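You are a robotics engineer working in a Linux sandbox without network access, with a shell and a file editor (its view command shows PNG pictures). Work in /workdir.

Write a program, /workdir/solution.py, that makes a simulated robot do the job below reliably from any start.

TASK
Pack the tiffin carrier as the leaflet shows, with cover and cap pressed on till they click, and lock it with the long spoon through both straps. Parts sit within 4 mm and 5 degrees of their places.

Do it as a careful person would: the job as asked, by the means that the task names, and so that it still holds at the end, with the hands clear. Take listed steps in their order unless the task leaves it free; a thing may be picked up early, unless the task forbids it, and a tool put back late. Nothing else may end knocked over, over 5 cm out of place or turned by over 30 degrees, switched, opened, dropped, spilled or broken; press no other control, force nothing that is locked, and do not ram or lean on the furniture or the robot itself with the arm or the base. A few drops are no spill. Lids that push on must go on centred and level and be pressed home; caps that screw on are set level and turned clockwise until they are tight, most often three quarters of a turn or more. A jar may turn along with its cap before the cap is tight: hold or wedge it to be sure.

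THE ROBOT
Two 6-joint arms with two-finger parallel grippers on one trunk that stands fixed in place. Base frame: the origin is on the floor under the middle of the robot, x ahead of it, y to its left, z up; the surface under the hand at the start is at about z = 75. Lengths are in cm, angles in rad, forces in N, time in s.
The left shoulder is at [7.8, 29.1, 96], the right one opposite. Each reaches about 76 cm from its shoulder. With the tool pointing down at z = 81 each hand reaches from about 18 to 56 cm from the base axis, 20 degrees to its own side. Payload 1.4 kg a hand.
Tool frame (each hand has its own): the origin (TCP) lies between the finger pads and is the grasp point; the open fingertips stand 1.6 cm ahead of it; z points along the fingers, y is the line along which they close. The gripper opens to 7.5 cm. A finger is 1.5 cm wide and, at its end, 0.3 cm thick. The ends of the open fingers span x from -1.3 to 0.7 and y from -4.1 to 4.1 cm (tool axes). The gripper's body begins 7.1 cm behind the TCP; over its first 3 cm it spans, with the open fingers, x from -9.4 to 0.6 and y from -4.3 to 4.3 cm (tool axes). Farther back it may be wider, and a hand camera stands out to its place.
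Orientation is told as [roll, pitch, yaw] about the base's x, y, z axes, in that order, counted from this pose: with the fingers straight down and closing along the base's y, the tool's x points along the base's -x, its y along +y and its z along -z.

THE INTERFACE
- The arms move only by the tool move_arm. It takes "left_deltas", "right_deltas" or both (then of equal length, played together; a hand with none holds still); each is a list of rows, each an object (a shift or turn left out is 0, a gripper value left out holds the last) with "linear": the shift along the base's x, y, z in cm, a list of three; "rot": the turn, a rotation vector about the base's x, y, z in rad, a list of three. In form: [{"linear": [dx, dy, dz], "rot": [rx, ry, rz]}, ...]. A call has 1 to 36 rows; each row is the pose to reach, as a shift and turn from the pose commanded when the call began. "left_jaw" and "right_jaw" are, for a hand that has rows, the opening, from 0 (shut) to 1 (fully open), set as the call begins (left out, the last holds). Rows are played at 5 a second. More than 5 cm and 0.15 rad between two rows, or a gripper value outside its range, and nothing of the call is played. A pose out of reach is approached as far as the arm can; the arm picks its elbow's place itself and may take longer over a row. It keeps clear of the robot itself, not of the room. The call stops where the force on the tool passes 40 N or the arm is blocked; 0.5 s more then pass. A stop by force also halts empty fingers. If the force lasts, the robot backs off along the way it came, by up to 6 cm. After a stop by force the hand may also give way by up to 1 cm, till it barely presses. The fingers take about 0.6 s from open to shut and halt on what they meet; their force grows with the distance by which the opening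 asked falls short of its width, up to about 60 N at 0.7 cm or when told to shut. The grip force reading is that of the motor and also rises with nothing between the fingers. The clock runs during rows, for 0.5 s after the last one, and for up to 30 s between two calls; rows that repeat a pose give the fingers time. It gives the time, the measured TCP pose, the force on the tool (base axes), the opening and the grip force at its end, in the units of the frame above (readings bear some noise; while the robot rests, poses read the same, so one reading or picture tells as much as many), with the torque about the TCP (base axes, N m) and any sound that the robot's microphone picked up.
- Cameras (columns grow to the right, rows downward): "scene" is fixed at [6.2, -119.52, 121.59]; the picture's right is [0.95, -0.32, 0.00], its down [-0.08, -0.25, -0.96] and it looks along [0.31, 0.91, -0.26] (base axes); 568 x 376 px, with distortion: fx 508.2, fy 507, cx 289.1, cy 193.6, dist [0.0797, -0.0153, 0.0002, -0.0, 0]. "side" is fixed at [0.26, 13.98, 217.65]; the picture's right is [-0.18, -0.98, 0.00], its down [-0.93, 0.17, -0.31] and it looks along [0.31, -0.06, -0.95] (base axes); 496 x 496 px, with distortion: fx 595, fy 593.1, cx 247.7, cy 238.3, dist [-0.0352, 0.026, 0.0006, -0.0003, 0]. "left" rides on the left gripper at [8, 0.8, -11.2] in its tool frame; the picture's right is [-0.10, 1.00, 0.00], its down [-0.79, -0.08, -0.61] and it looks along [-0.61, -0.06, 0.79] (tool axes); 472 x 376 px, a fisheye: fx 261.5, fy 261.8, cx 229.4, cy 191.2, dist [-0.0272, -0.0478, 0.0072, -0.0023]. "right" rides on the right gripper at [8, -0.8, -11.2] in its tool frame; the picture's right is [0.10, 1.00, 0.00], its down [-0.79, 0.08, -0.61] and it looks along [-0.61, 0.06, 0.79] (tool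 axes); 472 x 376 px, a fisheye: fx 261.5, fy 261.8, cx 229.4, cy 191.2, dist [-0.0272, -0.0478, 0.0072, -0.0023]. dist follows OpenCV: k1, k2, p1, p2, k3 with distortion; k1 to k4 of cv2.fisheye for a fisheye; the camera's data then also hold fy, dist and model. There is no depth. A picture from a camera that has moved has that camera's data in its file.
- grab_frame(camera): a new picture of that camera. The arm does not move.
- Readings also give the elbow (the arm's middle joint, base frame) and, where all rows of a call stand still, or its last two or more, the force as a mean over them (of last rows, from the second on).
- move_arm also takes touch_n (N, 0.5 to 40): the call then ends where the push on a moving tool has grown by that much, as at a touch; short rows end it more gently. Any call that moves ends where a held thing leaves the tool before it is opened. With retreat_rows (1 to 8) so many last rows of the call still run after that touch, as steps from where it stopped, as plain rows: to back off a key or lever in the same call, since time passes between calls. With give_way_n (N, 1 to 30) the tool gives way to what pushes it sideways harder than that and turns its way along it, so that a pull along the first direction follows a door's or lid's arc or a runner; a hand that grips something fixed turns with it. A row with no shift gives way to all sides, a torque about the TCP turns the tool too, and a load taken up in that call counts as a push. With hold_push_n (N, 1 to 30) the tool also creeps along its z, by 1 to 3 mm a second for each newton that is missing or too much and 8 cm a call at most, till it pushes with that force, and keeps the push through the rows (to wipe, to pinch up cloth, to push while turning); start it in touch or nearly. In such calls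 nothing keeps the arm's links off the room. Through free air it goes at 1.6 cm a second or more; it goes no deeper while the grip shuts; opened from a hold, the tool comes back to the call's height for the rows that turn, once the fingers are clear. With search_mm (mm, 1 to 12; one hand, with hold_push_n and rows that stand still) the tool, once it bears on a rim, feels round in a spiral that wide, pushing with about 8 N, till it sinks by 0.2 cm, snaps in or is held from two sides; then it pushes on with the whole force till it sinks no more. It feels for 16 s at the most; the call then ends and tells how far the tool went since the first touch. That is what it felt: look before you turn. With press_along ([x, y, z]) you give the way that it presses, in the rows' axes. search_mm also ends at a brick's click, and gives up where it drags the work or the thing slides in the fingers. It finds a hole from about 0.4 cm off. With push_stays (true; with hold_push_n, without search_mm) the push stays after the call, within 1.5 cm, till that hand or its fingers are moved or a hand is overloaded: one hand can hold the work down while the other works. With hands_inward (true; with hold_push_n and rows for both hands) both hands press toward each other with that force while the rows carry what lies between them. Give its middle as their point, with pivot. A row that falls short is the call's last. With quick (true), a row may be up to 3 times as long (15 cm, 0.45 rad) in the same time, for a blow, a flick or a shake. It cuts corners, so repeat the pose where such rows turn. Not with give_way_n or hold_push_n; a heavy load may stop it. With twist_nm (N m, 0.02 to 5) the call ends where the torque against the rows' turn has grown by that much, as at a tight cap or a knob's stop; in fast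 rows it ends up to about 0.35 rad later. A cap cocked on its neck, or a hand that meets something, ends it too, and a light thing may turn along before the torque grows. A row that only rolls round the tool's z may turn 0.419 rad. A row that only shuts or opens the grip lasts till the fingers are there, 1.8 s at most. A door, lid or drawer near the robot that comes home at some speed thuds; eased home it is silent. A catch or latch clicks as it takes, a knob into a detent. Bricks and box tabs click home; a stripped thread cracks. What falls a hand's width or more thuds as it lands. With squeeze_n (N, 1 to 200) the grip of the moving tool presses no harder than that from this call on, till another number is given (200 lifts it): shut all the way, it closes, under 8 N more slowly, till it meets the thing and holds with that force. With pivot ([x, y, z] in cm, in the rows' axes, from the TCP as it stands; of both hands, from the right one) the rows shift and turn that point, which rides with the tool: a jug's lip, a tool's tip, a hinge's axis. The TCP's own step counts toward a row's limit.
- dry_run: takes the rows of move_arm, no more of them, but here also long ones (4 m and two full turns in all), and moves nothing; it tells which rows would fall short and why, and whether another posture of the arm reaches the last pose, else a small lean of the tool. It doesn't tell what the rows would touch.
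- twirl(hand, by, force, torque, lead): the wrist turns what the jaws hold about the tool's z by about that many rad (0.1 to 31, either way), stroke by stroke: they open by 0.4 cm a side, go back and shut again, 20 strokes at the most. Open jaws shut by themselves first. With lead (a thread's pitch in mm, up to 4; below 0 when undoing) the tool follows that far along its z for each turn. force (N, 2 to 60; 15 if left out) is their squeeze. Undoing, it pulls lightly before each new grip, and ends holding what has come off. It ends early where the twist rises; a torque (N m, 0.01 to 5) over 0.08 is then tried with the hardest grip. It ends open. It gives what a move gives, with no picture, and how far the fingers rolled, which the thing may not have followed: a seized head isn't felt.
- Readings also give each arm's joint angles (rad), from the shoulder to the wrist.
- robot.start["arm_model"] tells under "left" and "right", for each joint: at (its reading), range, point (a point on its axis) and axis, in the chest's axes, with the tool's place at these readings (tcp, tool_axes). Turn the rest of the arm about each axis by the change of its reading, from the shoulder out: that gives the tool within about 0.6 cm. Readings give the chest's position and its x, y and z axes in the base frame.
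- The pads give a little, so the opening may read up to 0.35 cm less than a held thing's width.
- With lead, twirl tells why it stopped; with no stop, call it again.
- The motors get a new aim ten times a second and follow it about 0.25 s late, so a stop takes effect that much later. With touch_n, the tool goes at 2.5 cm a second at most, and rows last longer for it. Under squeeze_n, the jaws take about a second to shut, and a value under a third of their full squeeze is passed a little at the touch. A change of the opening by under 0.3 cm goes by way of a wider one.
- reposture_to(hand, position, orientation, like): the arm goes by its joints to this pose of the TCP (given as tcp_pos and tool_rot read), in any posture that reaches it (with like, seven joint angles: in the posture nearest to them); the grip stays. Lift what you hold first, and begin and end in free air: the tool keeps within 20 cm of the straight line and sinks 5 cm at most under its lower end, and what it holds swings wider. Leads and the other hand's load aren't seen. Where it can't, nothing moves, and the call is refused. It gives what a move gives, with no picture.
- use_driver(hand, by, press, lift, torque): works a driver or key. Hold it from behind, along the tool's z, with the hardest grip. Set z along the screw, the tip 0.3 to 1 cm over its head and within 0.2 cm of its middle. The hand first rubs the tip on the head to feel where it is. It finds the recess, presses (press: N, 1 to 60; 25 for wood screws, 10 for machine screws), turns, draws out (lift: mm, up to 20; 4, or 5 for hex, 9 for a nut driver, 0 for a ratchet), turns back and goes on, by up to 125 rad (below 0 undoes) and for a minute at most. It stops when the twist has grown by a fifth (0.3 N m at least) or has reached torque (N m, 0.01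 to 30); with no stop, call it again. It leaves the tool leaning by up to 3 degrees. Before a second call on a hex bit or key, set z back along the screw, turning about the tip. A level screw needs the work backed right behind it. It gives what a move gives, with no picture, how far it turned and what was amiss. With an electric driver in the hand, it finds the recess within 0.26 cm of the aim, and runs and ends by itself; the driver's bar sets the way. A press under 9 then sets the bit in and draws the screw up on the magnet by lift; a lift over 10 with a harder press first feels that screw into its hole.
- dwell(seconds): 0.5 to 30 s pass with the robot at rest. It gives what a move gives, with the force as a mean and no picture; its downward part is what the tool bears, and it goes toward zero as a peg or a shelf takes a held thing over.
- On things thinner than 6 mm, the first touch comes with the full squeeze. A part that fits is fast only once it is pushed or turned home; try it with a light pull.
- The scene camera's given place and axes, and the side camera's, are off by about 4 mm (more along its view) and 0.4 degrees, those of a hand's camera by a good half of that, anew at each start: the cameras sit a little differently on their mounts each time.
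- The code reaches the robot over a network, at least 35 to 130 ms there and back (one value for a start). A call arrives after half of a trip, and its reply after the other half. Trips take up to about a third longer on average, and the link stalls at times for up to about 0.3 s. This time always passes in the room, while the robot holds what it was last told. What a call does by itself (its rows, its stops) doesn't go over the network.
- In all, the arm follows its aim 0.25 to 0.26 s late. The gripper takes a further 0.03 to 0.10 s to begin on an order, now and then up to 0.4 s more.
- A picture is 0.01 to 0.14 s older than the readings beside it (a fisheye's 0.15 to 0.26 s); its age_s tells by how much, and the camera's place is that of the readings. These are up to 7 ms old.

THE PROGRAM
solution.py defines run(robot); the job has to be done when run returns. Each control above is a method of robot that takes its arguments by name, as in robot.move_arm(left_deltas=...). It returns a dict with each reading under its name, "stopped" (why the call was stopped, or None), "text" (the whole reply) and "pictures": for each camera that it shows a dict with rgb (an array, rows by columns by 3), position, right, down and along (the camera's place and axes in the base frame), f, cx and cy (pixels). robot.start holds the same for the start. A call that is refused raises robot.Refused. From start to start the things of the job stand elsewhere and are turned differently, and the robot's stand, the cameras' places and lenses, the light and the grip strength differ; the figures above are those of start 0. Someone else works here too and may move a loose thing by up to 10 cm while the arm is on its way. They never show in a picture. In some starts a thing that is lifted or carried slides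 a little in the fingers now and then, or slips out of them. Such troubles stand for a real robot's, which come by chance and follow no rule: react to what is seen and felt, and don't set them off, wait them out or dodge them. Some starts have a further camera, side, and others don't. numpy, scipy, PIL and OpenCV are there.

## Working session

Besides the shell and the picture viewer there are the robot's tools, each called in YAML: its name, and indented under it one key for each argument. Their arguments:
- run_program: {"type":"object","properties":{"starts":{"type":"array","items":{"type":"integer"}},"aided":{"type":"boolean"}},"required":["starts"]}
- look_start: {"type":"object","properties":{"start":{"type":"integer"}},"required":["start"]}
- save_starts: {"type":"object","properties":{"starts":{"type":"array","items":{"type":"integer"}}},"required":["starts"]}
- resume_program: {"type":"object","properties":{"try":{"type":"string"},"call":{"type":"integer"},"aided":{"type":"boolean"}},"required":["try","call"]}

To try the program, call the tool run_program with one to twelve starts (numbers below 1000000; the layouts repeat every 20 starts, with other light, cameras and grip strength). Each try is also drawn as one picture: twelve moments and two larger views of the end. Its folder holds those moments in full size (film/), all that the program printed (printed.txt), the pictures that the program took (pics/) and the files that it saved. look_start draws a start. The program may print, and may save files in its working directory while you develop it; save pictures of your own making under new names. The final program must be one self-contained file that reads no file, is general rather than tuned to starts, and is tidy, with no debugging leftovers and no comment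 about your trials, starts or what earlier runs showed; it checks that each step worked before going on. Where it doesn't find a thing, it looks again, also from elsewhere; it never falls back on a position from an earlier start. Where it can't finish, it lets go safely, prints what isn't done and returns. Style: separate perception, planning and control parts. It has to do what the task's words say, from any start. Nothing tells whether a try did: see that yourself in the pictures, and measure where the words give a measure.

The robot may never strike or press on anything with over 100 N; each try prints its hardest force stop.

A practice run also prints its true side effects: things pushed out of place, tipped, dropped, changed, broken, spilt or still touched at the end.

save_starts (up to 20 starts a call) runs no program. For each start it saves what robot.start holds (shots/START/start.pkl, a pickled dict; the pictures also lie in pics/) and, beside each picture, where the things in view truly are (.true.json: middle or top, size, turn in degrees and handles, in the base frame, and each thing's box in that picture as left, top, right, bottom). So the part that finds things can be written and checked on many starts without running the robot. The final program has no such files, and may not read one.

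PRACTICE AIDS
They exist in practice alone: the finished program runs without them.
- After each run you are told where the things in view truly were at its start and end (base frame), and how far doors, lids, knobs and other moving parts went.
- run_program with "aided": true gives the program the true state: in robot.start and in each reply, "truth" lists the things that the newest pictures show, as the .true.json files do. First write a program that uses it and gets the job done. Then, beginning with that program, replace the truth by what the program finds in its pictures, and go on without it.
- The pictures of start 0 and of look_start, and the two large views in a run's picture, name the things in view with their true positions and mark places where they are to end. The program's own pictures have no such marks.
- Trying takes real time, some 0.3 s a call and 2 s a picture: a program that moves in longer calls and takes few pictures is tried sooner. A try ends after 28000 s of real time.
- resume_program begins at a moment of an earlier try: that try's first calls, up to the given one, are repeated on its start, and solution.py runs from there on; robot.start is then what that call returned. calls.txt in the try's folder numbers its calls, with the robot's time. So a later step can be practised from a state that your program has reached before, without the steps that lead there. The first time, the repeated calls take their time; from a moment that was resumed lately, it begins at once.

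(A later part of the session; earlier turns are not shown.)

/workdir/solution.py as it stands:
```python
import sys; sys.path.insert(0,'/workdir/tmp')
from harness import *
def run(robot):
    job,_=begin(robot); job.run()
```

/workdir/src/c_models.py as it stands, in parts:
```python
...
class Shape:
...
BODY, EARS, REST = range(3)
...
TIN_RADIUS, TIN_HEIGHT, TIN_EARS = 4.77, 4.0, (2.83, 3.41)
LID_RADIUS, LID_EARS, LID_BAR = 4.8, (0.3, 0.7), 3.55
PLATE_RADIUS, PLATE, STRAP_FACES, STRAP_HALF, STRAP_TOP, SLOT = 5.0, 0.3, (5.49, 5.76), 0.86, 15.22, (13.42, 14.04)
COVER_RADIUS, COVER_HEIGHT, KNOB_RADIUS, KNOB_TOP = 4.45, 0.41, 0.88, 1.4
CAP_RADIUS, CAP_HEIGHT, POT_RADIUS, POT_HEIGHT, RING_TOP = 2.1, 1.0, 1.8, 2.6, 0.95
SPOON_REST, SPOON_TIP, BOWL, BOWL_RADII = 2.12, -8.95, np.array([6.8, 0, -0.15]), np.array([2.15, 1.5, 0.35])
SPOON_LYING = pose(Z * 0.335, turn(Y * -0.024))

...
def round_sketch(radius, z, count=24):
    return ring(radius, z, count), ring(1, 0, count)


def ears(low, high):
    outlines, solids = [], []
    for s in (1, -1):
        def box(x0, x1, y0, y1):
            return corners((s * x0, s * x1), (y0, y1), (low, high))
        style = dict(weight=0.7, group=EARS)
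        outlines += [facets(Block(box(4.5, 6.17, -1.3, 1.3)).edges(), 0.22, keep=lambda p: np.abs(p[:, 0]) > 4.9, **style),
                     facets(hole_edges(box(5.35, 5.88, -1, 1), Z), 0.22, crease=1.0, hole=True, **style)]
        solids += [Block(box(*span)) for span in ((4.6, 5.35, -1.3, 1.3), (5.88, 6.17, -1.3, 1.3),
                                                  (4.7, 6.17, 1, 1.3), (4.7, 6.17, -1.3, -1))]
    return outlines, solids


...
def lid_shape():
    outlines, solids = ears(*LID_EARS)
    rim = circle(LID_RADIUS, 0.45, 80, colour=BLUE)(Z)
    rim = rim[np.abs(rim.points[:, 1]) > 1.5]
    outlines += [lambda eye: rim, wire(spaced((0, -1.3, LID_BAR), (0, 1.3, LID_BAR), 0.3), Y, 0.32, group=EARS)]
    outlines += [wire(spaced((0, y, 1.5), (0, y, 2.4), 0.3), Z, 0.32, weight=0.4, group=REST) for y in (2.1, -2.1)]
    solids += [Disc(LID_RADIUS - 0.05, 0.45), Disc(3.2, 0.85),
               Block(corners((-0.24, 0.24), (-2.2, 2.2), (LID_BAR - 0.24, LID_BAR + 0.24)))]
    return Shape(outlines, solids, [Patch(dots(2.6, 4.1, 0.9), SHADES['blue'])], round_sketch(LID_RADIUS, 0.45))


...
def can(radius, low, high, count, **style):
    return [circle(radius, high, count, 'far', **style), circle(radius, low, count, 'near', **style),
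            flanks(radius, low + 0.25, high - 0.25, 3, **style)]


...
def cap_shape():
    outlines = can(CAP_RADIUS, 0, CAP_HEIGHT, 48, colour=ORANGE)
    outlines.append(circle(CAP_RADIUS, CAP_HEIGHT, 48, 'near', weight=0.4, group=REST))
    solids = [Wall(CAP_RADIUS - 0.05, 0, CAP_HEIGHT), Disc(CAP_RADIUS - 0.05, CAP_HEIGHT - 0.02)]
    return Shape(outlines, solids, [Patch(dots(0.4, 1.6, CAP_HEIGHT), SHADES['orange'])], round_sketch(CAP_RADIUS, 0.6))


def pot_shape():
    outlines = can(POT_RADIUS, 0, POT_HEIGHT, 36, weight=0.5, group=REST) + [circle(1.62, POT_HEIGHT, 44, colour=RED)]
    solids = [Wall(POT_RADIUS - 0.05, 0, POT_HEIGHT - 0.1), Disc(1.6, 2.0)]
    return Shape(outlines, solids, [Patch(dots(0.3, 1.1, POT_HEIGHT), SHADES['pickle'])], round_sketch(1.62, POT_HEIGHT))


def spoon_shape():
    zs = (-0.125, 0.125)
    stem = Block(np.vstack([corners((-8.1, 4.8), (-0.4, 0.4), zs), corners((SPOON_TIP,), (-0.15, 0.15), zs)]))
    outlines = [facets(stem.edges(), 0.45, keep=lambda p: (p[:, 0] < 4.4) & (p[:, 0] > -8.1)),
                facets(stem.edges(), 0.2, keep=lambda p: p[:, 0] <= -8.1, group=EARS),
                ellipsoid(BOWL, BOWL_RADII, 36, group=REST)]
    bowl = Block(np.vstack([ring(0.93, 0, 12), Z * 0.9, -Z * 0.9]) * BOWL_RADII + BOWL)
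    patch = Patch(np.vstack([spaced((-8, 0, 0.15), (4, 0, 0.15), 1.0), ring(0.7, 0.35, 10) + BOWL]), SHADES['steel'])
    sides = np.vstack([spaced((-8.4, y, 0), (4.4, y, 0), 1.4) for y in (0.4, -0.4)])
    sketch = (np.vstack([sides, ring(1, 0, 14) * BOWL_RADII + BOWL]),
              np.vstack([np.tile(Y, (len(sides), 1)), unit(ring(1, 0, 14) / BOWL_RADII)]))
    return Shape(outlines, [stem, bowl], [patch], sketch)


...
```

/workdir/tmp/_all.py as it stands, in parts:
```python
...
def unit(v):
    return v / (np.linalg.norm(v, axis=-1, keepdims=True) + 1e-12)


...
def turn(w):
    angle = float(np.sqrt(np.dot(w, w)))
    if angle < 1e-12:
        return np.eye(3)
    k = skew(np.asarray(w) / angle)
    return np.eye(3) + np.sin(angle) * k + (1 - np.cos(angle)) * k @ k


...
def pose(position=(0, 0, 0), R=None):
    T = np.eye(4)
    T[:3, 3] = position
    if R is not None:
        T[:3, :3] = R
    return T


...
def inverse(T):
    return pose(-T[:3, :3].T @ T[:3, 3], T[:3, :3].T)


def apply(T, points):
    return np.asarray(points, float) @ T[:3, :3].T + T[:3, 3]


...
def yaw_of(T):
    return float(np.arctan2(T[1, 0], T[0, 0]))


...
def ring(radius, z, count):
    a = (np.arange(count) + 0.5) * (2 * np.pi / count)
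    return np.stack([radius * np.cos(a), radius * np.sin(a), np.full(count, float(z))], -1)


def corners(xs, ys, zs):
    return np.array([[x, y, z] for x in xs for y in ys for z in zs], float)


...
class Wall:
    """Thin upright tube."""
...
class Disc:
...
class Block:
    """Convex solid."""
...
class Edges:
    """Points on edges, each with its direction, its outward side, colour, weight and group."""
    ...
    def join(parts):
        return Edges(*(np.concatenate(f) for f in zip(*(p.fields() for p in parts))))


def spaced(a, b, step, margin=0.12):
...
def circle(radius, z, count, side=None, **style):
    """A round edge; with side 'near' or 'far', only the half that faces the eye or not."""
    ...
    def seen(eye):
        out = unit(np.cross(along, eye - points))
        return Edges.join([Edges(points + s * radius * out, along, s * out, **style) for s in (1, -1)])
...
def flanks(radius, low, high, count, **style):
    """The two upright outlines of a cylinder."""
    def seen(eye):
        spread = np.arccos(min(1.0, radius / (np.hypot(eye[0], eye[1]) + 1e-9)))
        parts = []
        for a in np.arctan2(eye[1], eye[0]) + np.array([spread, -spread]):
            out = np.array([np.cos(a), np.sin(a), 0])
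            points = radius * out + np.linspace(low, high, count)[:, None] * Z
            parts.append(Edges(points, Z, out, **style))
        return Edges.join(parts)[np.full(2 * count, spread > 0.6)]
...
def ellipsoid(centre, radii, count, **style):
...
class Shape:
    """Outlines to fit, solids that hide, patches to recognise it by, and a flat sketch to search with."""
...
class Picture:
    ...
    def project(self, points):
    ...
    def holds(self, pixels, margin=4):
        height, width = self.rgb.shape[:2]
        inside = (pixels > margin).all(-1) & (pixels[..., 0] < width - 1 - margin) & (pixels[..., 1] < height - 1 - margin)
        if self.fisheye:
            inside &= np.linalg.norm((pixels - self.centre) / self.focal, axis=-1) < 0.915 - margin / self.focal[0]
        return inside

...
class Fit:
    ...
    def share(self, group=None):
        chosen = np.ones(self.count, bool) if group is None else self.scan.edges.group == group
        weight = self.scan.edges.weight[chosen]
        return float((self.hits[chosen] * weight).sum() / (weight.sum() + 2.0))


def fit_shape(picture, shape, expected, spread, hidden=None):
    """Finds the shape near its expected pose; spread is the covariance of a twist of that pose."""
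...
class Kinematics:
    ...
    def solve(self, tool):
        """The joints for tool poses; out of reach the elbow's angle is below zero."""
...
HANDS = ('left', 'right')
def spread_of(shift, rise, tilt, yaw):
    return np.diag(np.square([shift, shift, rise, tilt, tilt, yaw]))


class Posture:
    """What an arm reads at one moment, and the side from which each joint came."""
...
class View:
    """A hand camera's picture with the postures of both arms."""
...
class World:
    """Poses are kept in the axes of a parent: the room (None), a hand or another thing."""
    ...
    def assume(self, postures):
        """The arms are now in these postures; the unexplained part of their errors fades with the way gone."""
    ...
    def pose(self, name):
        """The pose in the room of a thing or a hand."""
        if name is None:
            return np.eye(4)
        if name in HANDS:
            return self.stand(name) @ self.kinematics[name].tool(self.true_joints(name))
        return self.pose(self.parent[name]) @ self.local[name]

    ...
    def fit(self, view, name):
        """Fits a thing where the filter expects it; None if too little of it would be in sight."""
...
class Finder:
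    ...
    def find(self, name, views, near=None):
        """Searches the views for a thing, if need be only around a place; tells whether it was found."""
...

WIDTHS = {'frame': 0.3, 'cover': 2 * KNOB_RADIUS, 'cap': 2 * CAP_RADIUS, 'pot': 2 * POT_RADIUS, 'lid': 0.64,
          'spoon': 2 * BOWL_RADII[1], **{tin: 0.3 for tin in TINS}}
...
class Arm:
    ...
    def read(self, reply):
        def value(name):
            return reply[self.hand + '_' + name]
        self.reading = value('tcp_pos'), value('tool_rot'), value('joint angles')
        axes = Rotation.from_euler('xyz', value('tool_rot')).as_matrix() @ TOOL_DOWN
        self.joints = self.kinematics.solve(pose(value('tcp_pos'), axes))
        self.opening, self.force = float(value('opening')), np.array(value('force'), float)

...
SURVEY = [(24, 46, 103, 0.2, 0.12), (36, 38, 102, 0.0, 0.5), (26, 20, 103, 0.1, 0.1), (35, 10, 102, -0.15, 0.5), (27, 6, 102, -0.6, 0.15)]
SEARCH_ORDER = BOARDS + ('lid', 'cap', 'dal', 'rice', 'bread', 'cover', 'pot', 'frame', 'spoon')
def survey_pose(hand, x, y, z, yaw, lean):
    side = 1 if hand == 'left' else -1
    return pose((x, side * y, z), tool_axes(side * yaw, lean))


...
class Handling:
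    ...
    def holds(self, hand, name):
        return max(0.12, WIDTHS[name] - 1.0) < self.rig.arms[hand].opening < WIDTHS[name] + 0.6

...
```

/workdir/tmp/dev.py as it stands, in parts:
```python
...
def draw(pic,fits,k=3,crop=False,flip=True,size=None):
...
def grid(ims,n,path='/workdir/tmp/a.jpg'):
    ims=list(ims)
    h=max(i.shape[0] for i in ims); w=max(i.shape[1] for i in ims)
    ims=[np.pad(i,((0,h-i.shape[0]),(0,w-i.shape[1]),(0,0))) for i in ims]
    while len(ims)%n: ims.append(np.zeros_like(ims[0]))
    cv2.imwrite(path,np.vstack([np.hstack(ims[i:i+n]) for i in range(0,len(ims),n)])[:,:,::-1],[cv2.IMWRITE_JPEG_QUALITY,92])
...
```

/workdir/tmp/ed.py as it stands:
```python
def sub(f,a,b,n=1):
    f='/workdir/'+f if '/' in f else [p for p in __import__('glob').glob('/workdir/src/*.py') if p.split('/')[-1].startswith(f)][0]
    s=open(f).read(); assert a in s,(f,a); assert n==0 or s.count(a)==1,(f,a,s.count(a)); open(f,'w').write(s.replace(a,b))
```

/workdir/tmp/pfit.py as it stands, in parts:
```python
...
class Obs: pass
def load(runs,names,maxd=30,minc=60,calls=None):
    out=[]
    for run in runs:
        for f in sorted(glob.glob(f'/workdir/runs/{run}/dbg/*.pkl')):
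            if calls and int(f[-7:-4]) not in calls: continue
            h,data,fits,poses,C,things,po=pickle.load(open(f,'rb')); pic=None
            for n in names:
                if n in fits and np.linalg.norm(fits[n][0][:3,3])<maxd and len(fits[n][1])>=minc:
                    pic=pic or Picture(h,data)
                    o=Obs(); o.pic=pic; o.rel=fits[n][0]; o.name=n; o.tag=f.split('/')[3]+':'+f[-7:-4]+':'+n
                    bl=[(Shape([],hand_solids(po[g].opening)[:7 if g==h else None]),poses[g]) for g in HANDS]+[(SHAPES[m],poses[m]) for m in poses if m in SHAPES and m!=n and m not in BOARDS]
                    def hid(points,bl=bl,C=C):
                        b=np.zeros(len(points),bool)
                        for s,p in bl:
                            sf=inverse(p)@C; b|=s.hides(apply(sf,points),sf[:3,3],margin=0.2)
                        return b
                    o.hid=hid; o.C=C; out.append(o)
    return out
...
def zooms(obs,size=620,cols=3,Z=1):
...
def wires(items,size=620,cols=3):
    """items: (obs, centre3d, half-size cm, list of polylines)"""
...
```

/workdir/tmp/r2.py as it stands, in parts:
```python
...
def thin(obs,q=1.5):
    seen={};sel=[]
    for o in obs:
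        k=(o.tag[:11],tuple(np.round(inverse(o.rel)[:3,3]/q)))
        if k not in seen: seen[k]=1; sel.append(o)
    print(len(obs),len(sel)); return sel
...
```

View /workdir/tmp/a.jpg

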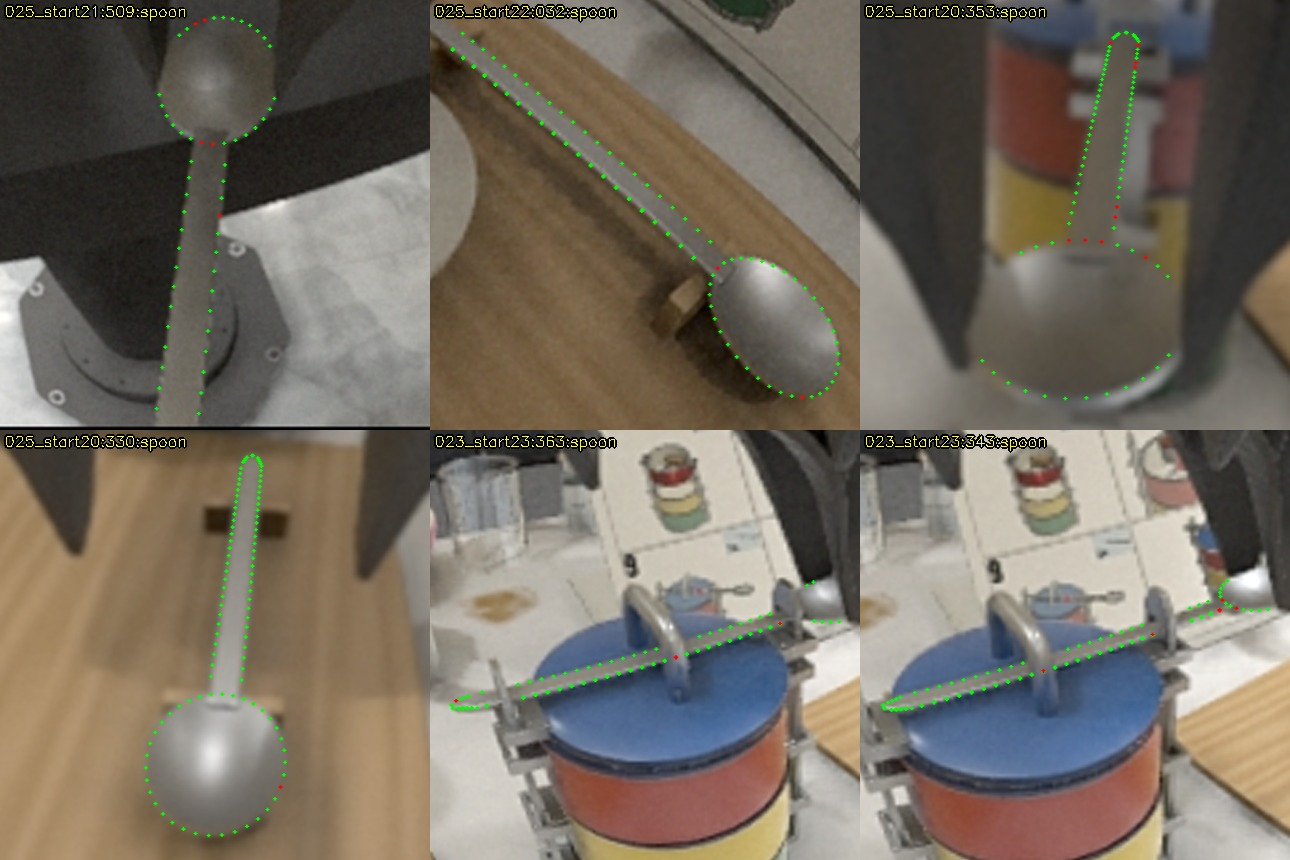

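```bash
cd /workdir/tmp; export OMP_NUM_THREADS=1 OPENBLAS_NUM_THREADS=1; cat > r3.py <<'E'
from r2 import *
def make(n,P):
    outl=[]
    def strip(z,weight,near):
        parts=[]
        for s in (1,-1):
            parts.append(Edges(spaced((-8.1,s*P['w'],z),(4.4,s*P['w'],z),.45),X,s*Y,weight=weight))
            a,b=np.array((P['tip'],s*P['tw'],z)),np.array((-8.1,s*P['w'],z))
            parts.append(Edges(spaced(a,b,.2),unit(b-a),s*Y,weight=weight,group=EARS))
        parts.append(Edges(np.array([(P['tip'],-.05,z),(P['tip'],.05,z)]),Y,-X,weight=weight,group=EARS))
        e=Edges.join(parts)
        return (lambda eye:e[(unit(eye-e.points)*e.outward).sum(1)>0.4]) if near else (lambda eye:e)
    B=np.array([P['bx'],0,P['bz']]); R=np.array([P['a'],P['b'],P['c']])
    return Shape([strip(P['top'],1,0),strip(P['bot'],.5,1),ellipsoid(B,R,36,group=REST)],[Block(np.vstack([ring(0.93,0,12),Z*.9,-Z*.9])*R+B)])
sel=thin([o for o in load(runs,['spoon'],maxd=27,minc=50) if 'start29' not in o.tag])
P=dict(top=.1,bot=-.15,w=.38,tip=-8.95,tw=.15,bx=6.8,bz=-.15,a=2.15,b=1.5,c=.35)
P=solve(make,P,sel,dict(bot=.1,w=.05,tip=.03,tw=.05,bx=.03,bz=.15,a=.1,b=.01,c=.1))
sel=[o for o in sel if abs(unit(inverse(o.rel)[:3,3]-X*5)[1])>.5]
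sel.sort(key=lambda o:np.linalg.norm(o.rel[:3,3]))
wires([(sel[i],np.array([5.5,0,0]),3.8,[]) for i in np.linspace(0,len(sel)-1,6).astype(int)],size=400,cols=3)
E
python3 r3.py
```

```text
208 34
0 share 0.880
9 share 0.921
bot 0.089(0.007)  w 0.376(0.002)  tip -8.936(0.024)  tw 0.168(0.017)  bx 6.795(0.021)  bz 0.042(0.009)  a 2.191(0.008)  b 1.514(0.005)  c 0.330(0.019)
```

View /workdir/tmp/a.jpg

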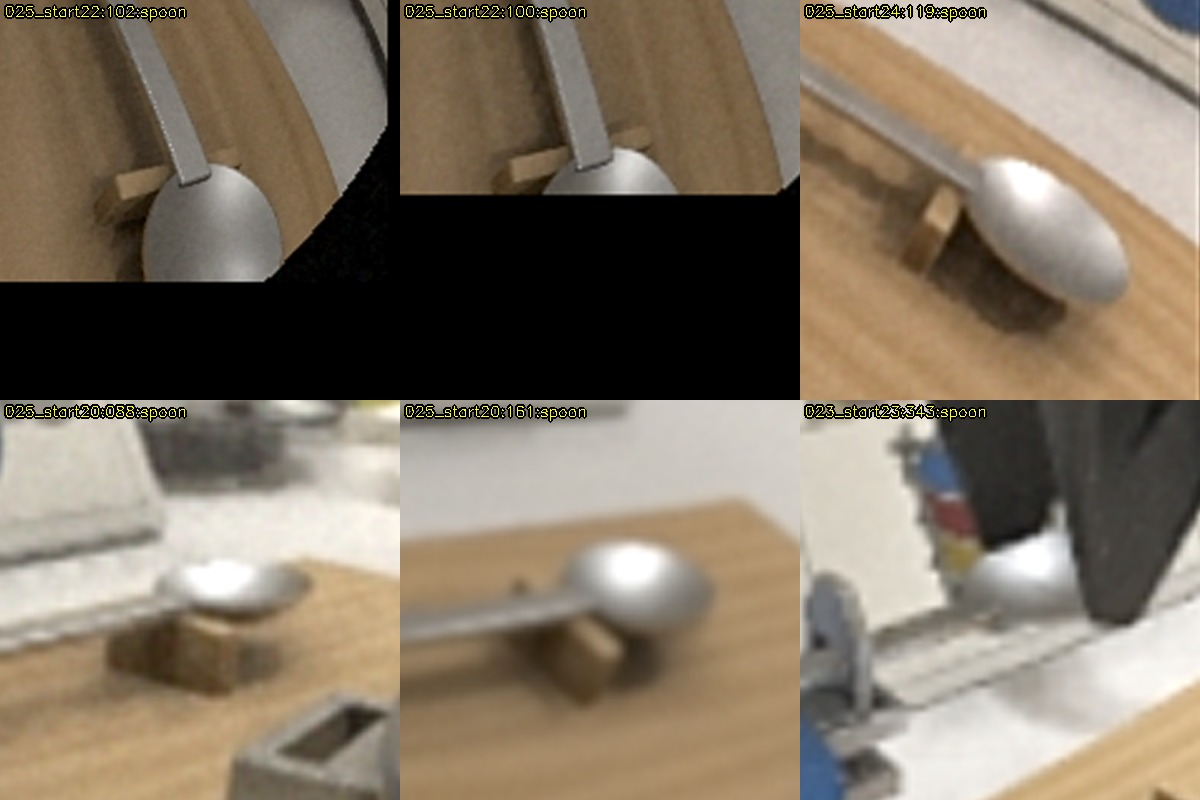

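```bash
cd /workdir/tmp; export OMP_NUM_THREADS=1 OPENBLAS_NUM_THREADS=1; cat > r4.py <<'E'
from r2 import *
obs=thin(load(runs,['frame'],maxd=40,minc=80),3)
items=[]
for o in obs:
    eye=inverse(o.rel)[:3,3]; s=np.sign(eye[0]); c=np.array([s*5.76,0,13.7]); d=eye-c
    if o.hid(apply(o.rel,c[None]+[s*.1,0,0]))[0] or not o.pic.holds(o.pic.project(apply(o.rel,c)),25): continue
    items.append((np.linalg.norm(d)/abs(unit(d)[0])**2,o,s))
items.sort(key=lambda t:t[0]); out=[]
for _,o,s in items[:6]:
    x=s*5.76
    L=[[(x,-.52,13.42),(x,.52,13.42),(x,.52,14.04),(x,-.52,14.04),(x,-.52,13.42)],[(x,-.86,12),(x,-.86,14.45),(x,-.39,15.22),(x,.39,15.22),(x,.86,14.45),(x,.86,12)]]
    print(o.tag,inverse(o.rel)[:3,3]); out.append((o,np.array([x,0,14]),1.7,L))
wires(out,size=400,cols=3)
E
python3 r4.py
```

```text
bash:  5448 Killed                     python3 r4.py
```

View /workdir/tmp/a.jpg

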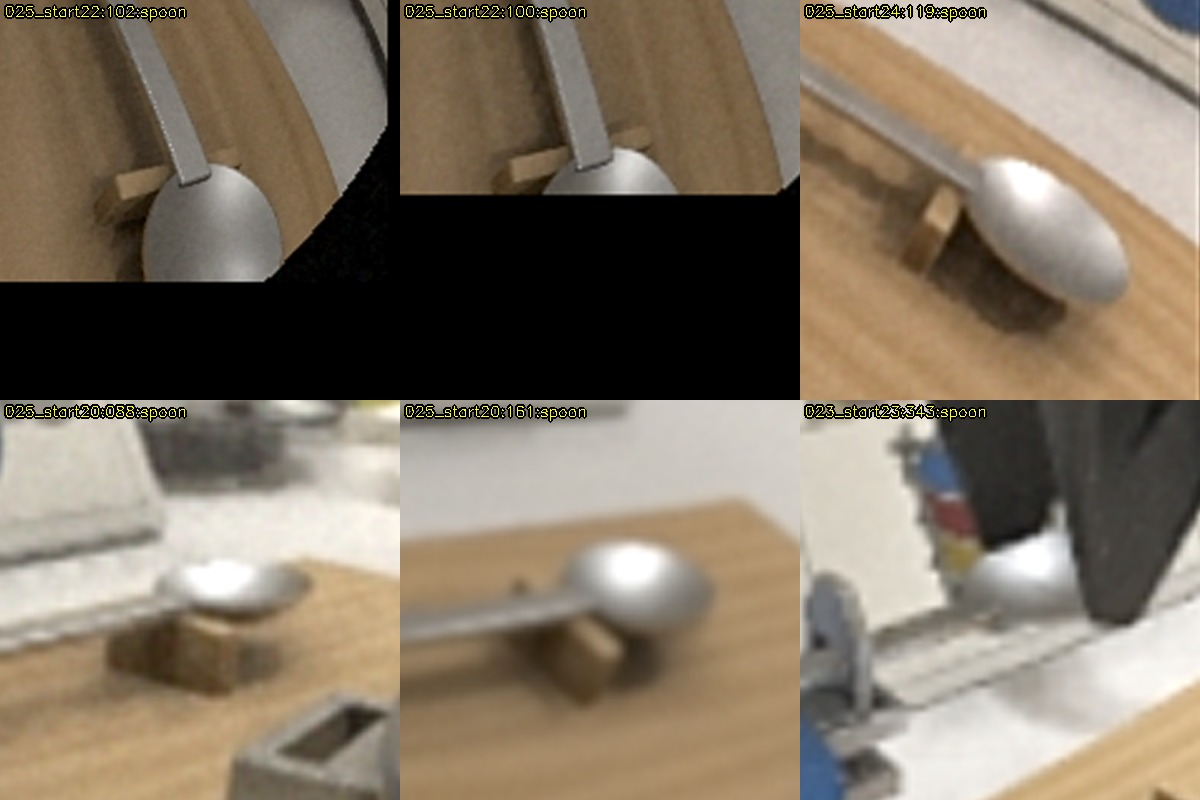

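```bash
cd /workdir/tmp; export OMP_NUM_THREADS=1 OPENBLAS_NUM_THREADS=1; python3 - <<'E'
from ed import sub
sub('tmp/pfit.py',"def load(runs,names,maxd=30,minc=60,calls=None):\n    out=[]","def load(runs,names,maxd=30,minc=60,calls=None,q=1.5,want=None):\n    out=[]; seen=set()")
sub('tmp/pfit.py',"                    pic=pic or Picture(h,data)\n","                    eye=inverse(fits[n][0])[:3,3]; k=(run,n,tuple(np.round(eye/q)))\n                    if k in seen or (want and not want(eye)): continue\n                    seen.add(k); pic=pic or Picture(h,data)\n")
sub('tmp/r4.py',"obs=thin(load(runs,['frame'],maxd=40,minc=80),3)","obs=load(runs,['frame'],maxd=40,minc=80,q=3,want=lambda e:abs(e[0])>abs(e[1])*1.3 and e[2]<28)")
E
python3 r4.py
```

```text
025_start24:150:frame [-11.96  -0.85  16.41]
025_start29:297:frame [12.22  1.85 16.45]
025_start24:146:frame [-12.13  -0.77  17.23]
025_start22:212:frame [-11.6    0.27  17.51]
025_start29:295:frame [12.08  1.84 17.28]
025_start26:134:frame [-13.     4.1   15.97]
```

View /workdir/tmp/a.jpg

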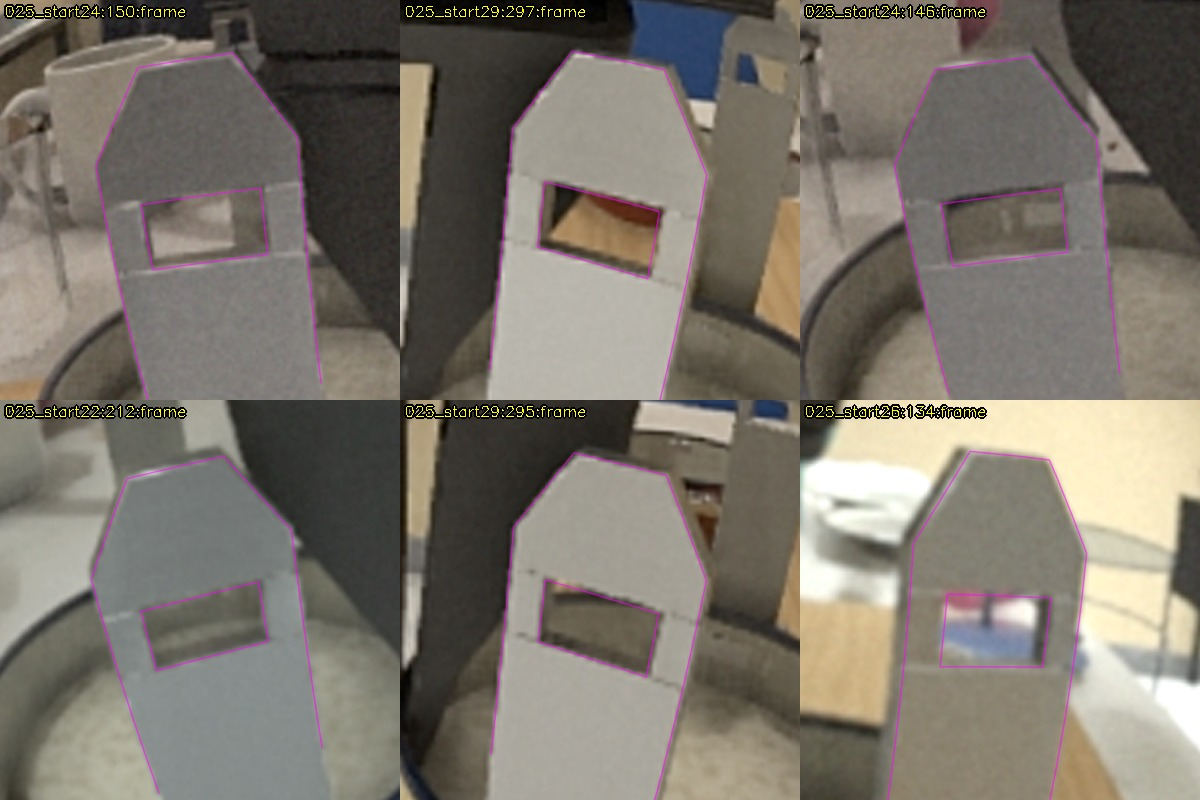

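```bash
cd /workdir/tmp; export OMP_NUM_THREADS=1 OPENBLAS_NUM_THREADS=1; cat > r5.py <<'E'
from r2 import *
exec(open('r3.py').read().split('sel=thin')[0].split('from r2 import *')[1])
P=dict(top=.1,bot=-.1,w=.376,tip=-8.95,tw=.16,bx=6.8,bz=0.03,a=2.19,b=1.51,c=.34); S=make('spoon',P)
for o in load([r for r in runs if '29' not in r],['spoon'],maxd=24,minc=70,q=3):
    f=fit_shape(o.pic,S,o.rel,spread_of(.15,.15,.01,.03),o.hid); T=o.C@f.relative; T0=o.C@o.rel
    if T[2,3]<78 or o.tag in ('023_start23:363:spoon',): print(o.tag,'%.2f old %.2f  pitch %.3f share %.2f'%(T[2,3],T0[2,3],T[2,0],f.share()))
def make(n,P):
    if n=='cap':
        outl=[circle(P['cr'],P['ch'],48,'far',colour=ORANGE),circle(P['cb'],0,48,'near',colour=ORANGE),flanks(P['cb'],.25,.75,3,colour=ORANGE),circle(P['cr'],P['ch'],48,'near',weight=.4,group=REST)]
        return Shape(outl,[Wall(P['cr']-.05,0,P['ch']),Disc(P['cr']-.05,P['ch']-.02)])
    if n=='pot':
        return Shape(can(P['pr'],0,P['ph'],36,weight=.5,group=REST)+[circle(P['pi'],P['pz'],44,colour=RED)],[Wall(P['pr']-.05,0,2.4),Disc(1.5,2.0)])
    return Shape(can(P['kr'],P['kl'],P['kt'],24,colour=GREEN)+[circle(P['vr'],.41,64,group=REST)],SHAPES['cover'].solids)
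def sized(n):
    out=[]
    for o in load(runs,[n],maxd=24,minc=45,q=2.5): out.append(o)
    return out
ims=[]
for n,P,pr in (('cap',dict(cr=2.1,ch=1,cb=2.1),dict(cr=.1,ch=.1,cb=.003)),('pot',dict(pr=1.8,ph=2.6,pi=1.62,pz=2.6),dict(pr=.003,ph=.1,pi=.1,pz=.2)),('cover',dict(kr=.88,kl=.41,kt=1.4,vr=4.45),dict(kr=.05,kl=.1,kt=.1,vr=.003))):
    sel=sized(n); print(n,len(sel)); solve(make,P,sel,pr,spread=spread_of(.1,.1,.01,.001))
    sel.sort(key=lambda o:np.linalg.norm(o.rel[:3,3])); ims+=[sel[i] for i in np.linspace(0,len(sel)*.6,4).astype(int)]; sel=None
zooms(ims,size=320,cols=4,Z=1.2)
E
python3 r5.py
```

```text
025_start20:330:spoon 77.31 old 77.32  pitch 0.011 share 0.96
025_start20:332:spoon 77.35 old 77.31  pitch 0.006 share 0.94
025_start22:032:spoon 77.23 old 77.14  pitch 0.004 share 0.93
025_start22:037:spoon 77.15 old 77.17  pitch 0.008 share 0.86
025_start22:100:spoon 77.10 old 77.17  pitch 0.009 share 0.92
025_start22:102:spoon 77.20 old 77.19  pitch 0.004 share 0.95
025_start22:110:spoon 77.22 old 77.18  pitch 0.004 share 0.93
025_start22:374:spoon 77.30 old 77.26  pitch 0.015 share 0.94
025_start22:376:spoon 77.29 old 77.30  pitch 0.018 share 0.95
023_start23:287:spoon 77.40 old 77.34  pitch 0.018 share 0.94
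023_start23:289:spoon 77.27 old 77.32  pitch 0.016 share 0.93
cap 25
0 share 0.920
9 share 0.926
cr 2.061(0.004)  ch 0.949(0.008)  cb 2.103(0.003)
pot 38
0 share 0.862
9 share 0.906
pr 1.799(0.003)  ph 2.431(0.010)  pi 1.656(0.003)  pz 2.541(0.008)
cover 26
0 share 0.921
9 share 0.922
kr 0.872(0.004)  kl 0.406(0.008)  kt 1.382(0.007)  vr 4.450(0.003)
```

View /workdir/tmp/a.jpg

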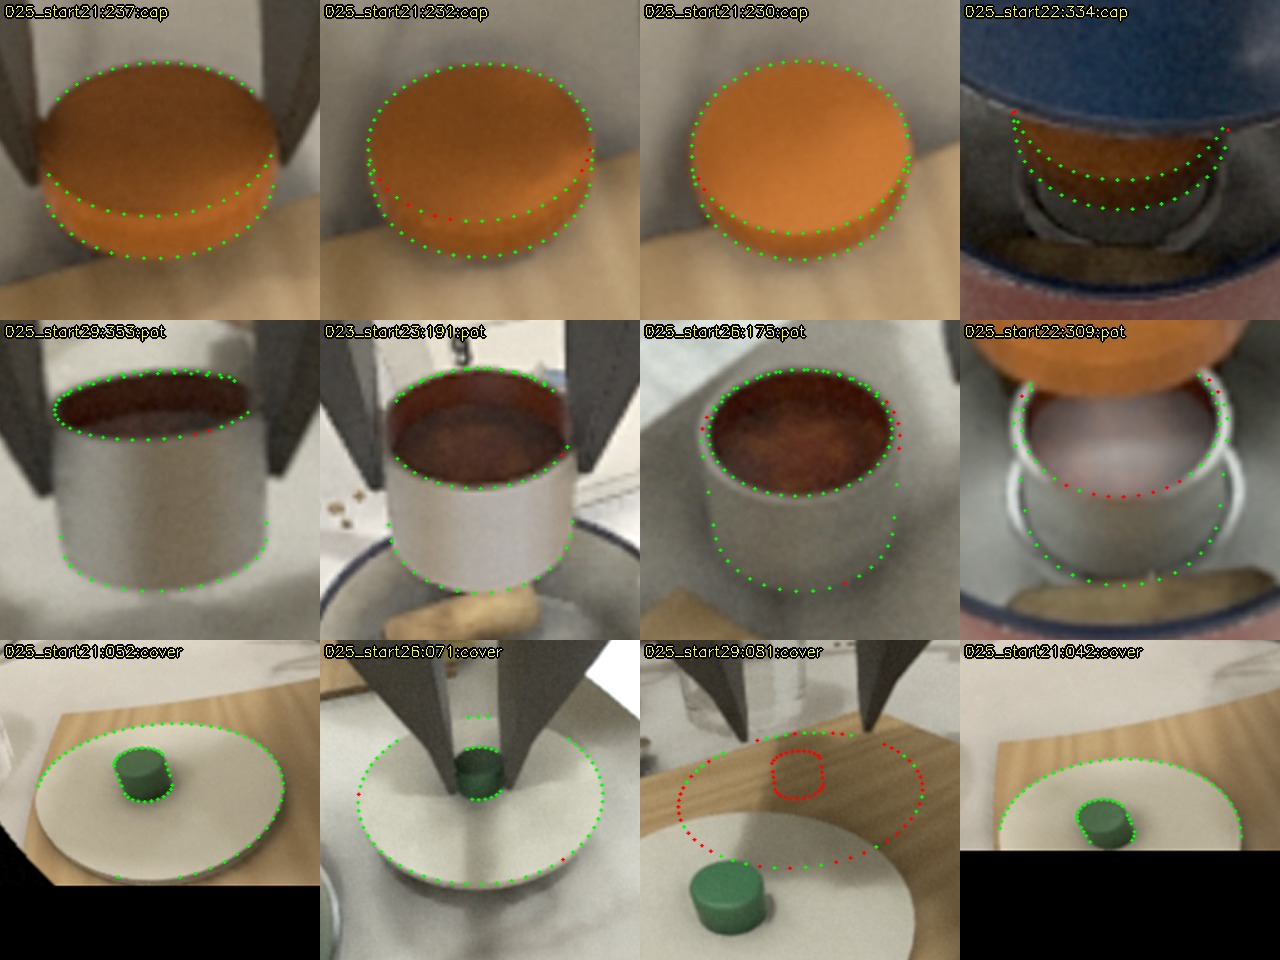

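```bash
cd /workdir/tmp; export OMP_NUM_THREADS=1 OPENBLAS_NUM_THREADS=1; python3 - <<'E'
from ed import sub
sub('c_',"4.8, (0.3, 0.7), 3.55","4.8, (0.15, 0.7), 3.5")
sub('c_',"box(5.35, 5.88, -1, 1), Z)","box(5.35, 5.89, -1, 1), Z)")
sub('c_',"0.3), Y, 0.32, group=EARS)]","0.3), Y, 0.39, group=EARS)]")
sub('c_',"Z, 0.32, weight=0.4, group=REST) for y in (2.1, -2.1)]","Z, 0.39, weight=0.4, group=REST) for y in (2.0, -2.0)]")
sub('c_',"corners((-0.24, 0.24), (-2.2, 2.2), (LID_BAR - 0.24, LID_BAR + 0.24))","corners((-0.27, 0.27), (-2.2, 2.2), (LID_BAR - 0.27, LID_BAR + 0.27))")
sub('h_',"'lid': 0.64","'lid': 0.78")
sub('c_',"2.12, -8.95, np.array([6.8, 0, -0.15]), np.array([2.15, 1.5, 0.35])","2.18, -8.95, np.array([6.8, 0, -0.2]), np.array([2.19, 1.51, 0.35])")
sub('c_',"pose(Z * 0.335, turn(Y * -0.024))","pose(Z * 0.37, turn(Y * -0.028))")
sub('c_',"""    outlines = can(CAP_RADIUS, 0, CAP_HEIGHT, 48, colour=ORANGE)
    outlines.append(circle(CAP_RADIUS, CAP_HEIGHT, 48, 'near', weight=0.4, group=REST))
    solids = [Wall(CAP_RADIUS - 0.05, 0, CAP_HEIGHT), Disc(CAP_RADIUS - 0.05, CAP_HEIGHT - 0.02)]""",
"""    outlines = [circle(2.05, CAP_HEIGHT, 48, 'far', colour=ORANGE), circle(2.05, CAP_HEIGHT, 48, 'near', weight=0.4, group=REST),
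                circle(2.09, 0, 48, 'near', colour=ORANGE), flanks(2.09, 0.25, 0.75, 3, colour=ORANGE)]
    solids = [Wall(2.0, 0, CAP_HEIGHT), Disc(2.0, CAP_HEIGHT - 0.02)]""")
sub('c_',"2.1, 1.0, 1.8, 2.6, 0.95","2.1, 0.95, 1.8, 2.55, 0.95")
sub('c_',"can(POT_RADIUS, 0, POT_HEIGHT, 36, weight=0.5, group=REST) + [circle(1.62, POT_HEIGHT, 44, colour=RED)]","can(POT_RADIUS, 0, POT_HEIGHT - 0.07, 36, weight=0.5, group=REST) + [circle(1.65, POT_HEIGHT, 44, colour=RED)]")
sub('c_',"round_sketch(1.62, POT_HEIGHT)","round_sketch(1.65, POT_HEIGHT)")
sub('c_',"4.45, 0.41, 0.88, 1.4","4.45, 0.41, 0.87, 1.39")
s=open('/workdir/src/c_models.py').read()
a=s.index("    zs = (-0.125, 0.125)"); b=s.index("    bowl = Block(")
s=s[:a]+"""    def border(z, weight):
        parts = []
        for s in (1, -1):
            tip, shoulder, neck = np.array([(SPOON_TIP, s * 0.16, z), (-8.1, s * 0.375, z), (4.4, s * 0.375, z)])
            parts += [Edges(spaced(shoulder, neck, 0.45), X, s * Y, weight=weight),
                      Edges(spaced(tip, shoulder, 0.2), unit(shoulder - tip), s * Y, weight=weight, group=EARS),
                      Edges(tip[None] * (1, 0.3, 1), Y, -X, weight=weight, group=EARS)]
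        return Edges.join(parts)
    upper, lower = border(0.125, 1.0), border(-0.125, 0.3)
    outlines = [lambda eye: upper, lambda eye: lower[(unit(eye - lower.points) * lower.outward).sum(1) > 0.55],
                ellipsoid(BOWL + Z * 0.2, BOWL_RADII, 36, group=REST)]
    stem = Block(corners((-8.6, 4.8), (-0.3, 0.3), (-0.1, 0.1)))
"""+s[b:]
s=s.replace("bowl = Block(np.vstack([ring(0.93, 0, 12), Z * 0.9, -Z * 0.9]) * BOWL_RADII + BOWL)","bowl = Block(np.vstack([ring(0.93, 0.57, 12), Z * 1.4, -Z * 0.9]) * BOWL_RADII + BOWL)")
open('/workdir/src/c_models.py','w').write(s)
E
ls ../runs/025_start29/pics | head -30 | tr '\n' ' '; cat ../runs/025_start29/pics/002_left.json; cat s3.py
```

```text
000_left.json 000_left.png 000_right.json 000_right.png 000_scene.json 000_scene.png 000_side.json 000_side.png 004_left.json 004_left.png 006_left.json 006_left.png 009_left.json 009_left.png 011_left.json 011_left.png 014_left.json 014_left.png 016_right.json 016_right.png 019_right.json 019_right.png 021_right.json 021_right.png 024_right.json 024_right.png 026_right.json 026_right.png 029_right.json 029_right.png from dev import *
from multiprocessing import Pool
_t=Finder._test; EV=[]
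def test(self,trial,name,*a):
    e=_t(self,trial,name,*a); EV.append((e,trial.pose(name)[:3,3])); return e
Finder._test=test
def one(st):
    W,views=survey_data(st); tr=truth_of(st); F=Finder(W); s='%d'%st; t=time.time()
    for n in SEARCH_ORDER:
        EV.clear(); ok=F.find(n,views)
        if not ok: s+=' %s MISSING'%n; continue
        p=W.pose(n)[:3,3]; ri=[e for e,q in EV if np.linalg.norm(q-p)>3]
        s+=' %s %.1f'%(n[:3],max(e for e,q in EV))+('(%.1f)'%max(ri) if ri and max(ri)>0.1 and n not in BOARDS else '')
    if 'board2' in W.local and W.local['board1'][1,3]<W.local['board2'][1,3]: tr['board1'],tr['board2']=tr['board2'],tr['board1']
    s+=' %.0fs'%(time.time()-t)
    for n in W.local:
        T=W.pose(n); d=(T-tr[n][0])[:3,3]; dy=0 if n in ROUND else wrap(yaw_of(T)-yaw_of(tr[n][0]),2*np.pi if n=='spoon' else np.pi); dt=np.degrees(tilt_of(T))-tr[n][1]
        if np.linalg.norm(d)>0.8 or abs(dy)>0.06 or abs(dt)>3: s+='\n    BAD %s %s yaw %.2f tilt %.0f/%.0f'%(n,d,dy,np.degrees(tilt_of(T)),tr[n][1])
    print(s,flush=True); return W
if __name__=='__main__':
  sts=[int(a) for a in sys.argv[1:]] or range(20,40)
  with Pool(2) as p: R=p.map(one,sts,1)
  if len(sts)==20: pickle.dump(dict(zip(sts,R)),open('worlds.pkl','wb'))cat: ../runs/025_start29/pics/002_left.json: No such file or directory
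```

```bash
cd /workdir/tmp; export OMP_NUM_THREADS=1 OPENBLAS_NUM_THREADS=1; cat ../runs/025_start29/pics/004_left.json | head -c 600; echo; cat >> dev.py <<'E'
def load_pic(path):
    d=json.load(open(path[:-4]+'.json')); d['rgb']=cv2.imread(path)[:,:,::-1]; return Picture(path[:-4].split('_')[-1],d)
def run_views(run,count=10):
    """fresh world and survey views of a harness run"""
    import harness
    job,_=pickle.load(open(sorted(glob.glob(f'/workdir/runs/{run}/ck/*.pkl'))[0],'rb')); K,mounts=job.world.kinematics,job.world.mounts
    po={h:Posture(K[h].solve(survey_pose(h,*SURVEY[0])),np.zeros(6),7.5) for h in HANDS}; views=[]
    for f in [f for f in sorted(glob.glob(f'/workdir/runs/{run}/pics/*.png')) if '/000_' not in f][:count]:
        pic=load_pic(f); h=pic.camera; q=K[h].solve(pic.given@inverse(mounts[h]))
        po=dict(po); po[h]=Posture(q,np.sign(q-po[h].joints),7.5); views.append(View(pic,po))
    return World(K,mounts,views[0].postures),views
E
cat > s4.py <<'E'
from dev import *
_t=Finder._test
def test(self,trial,name,top,view,rel,views):
    e=_t(self,trial,name,top,view,rel,views)
    if name=='spoon': print('%.2f'%e,trial.pose(name)[:3,3],'%.0f'%np.degrees(yaw_of(trial.pose(name))),views.index(view))
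    return e
Finder._test=test
W,views=run_views(sys.argv[1]); F=Finder(W)
for n in SEARCH_ORDER: F.find(n,views)
ims=[]
for i in map(int,sys.argv[2:]):
    W.assume(views[i].postures); ims.append(draw(views[i].picture,[W.fit(views[i],'spoon')],k=1.4))
grid(ims,2)
E
python3 s4.py 025_start29 1 6 8 7
```

```text
{"position": [19.84, 11.82, 111.93], "right": [0.6432, 0.7657, 0.005], "down": [0.523, -0.444, 0.7276], "along": [0.5593, -0.4653, -0.686], "f": 261.5, "cx": 229.4, "cy": 191.2, "fy": 261.8, "dist": [-0.0272, -0.0478, 0.0072, -0.0023], "model": "fisheye", "age_s": 0.217}
-0.45 [57.69 -3.87 77.17] -2 1
1.86 [ 62.35 -39.55  77.18] -90 6
1.99 [62.49 14.27 77.13] -79 8
0.00 [62.3  -2.83 77.18] 160 0
0.99 [ 68.75 -47.63  77.21] 89 8
1.99 [62.51 14.18 77.12] -79 9
0.80 [ 68.77 -49.22  77.2 ] 89 6
0.89 [ 66.32 -41.68  77.16] 88 5Traceback (most recent call last):
  File "/workdir/tmp/s4.py", line 9, in <module>
    for n in SEARCH_ORDER: F.find(n,views)
                           ~~~~~~^^^^^^^^^
  File "/workdir/tmp/harness.py", line 46, in new
    r=old(self,*a,**k); fn(self,r,*a); return r
                        ~~^^^^^^^^^^^
  File "/workdir/tmp/harness.py", line 64, in <lambda>
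    after(Finder,'find',lambda F,r,n,*a:log('== find',n,r,F.world.pose(n)[:3,3] if r else '') if len(F.world.local)==11 or not r else None)
                                        ~~~^^^^^^^^^^^^^^^^^^^^^^^^^^^^^^^^^^^^^^^^^^^^^^^^^^
  File "/workdir/tmp/harness.py", line 22, in log
    def log(*a): print(*a,file=SPY.log,flush=True)
                               ^^^^^^^
AttributeError: 'NoneType' object has no attribute 'log'
```

View /workdir/tmp/a.jpg

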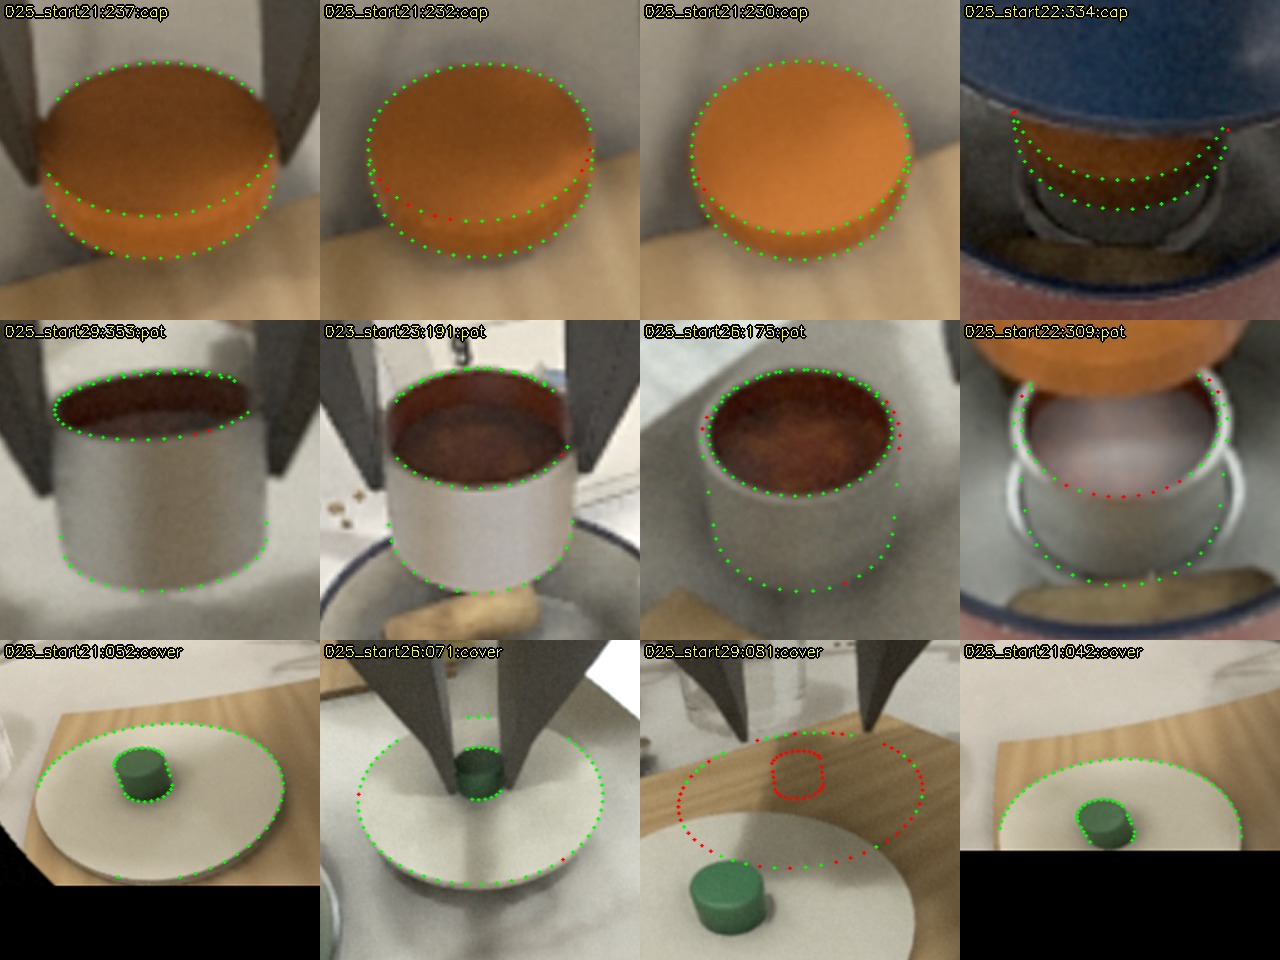

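```bash
cd /workdir; sed -i 's/^def log(\*a): print(\*a,file=SPY.log,flush=True)/def log(*a): print(*a,file=SPY.log if SPY else sys.stdout,flush=True)/' tmp/harness.py; grep -l dry_run runs/*/solution.py; for d in $(grep -l dry_run runs/*/solution.py | tail -1); do cat $d | head -50; head -c 900 $(dirname $d)/printed.txt; ls $(dirname $d); done
```

```text
runs/009_start0/solution.py
runs/009_start5/solution.py
runs/022_start0/solution.py
import sys; sys.path.insert(0,'/workdir/tmp')
from dev import *
def run(robot):
    S=robot.start; K=Kinematics(S,'left'); T0=read_tool(S,'left'); out=[]
    def row(T): return {'linear':(T[:3,3]-T0[:3,3]).tolist(),'rot':turn_of(T[:3,:3]@T0[:3,:3].T).tolist()}
    cases=[(0.0,z,yaw,lean) for z in (78,83,88,93,98,103) for yaw in (0,0.25,0.5,0.9,1.5,-0.5) for lean in (-0.2,0,0.2,0.45,0.75)]
    cases+=[(b,z,yaw,lean) for b in (-1.1,-0.7,0.7) for z in (80,90,102) for yaw in (0,0.9,-0.9) for lean in (0,0.45)]
    for b,z,yaw,lean in cases:
        d=np.array([np.cos(b),np.sin(b),0]); R=tool_axes(b+yaw,lean); foot=K.base*(1,1,0)+Z*z
        A,B=pose(foot+d*34,R),pose(foot+d*8,R)
        try: r=robot.dry_run(left_deltas=[row(A),row(B)]); t=r['text']
        except robot.Refused as e: t='REF '+str(e)
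        out.append(((b,z,yaw,lean),A,B,t))
    pickle.dump((K,out),open('dry.pkl','wb'))
    print(out[0][3][:600])
left hand would fall short: row 2 (row 2: the arm would meet the robot's body; short by 4.7 cm and 0.0 rad; no clear posture reaches the last pose from here)
calls.txt
dry.pkl
film
film.png
pics
printed.txt
solution.py
```

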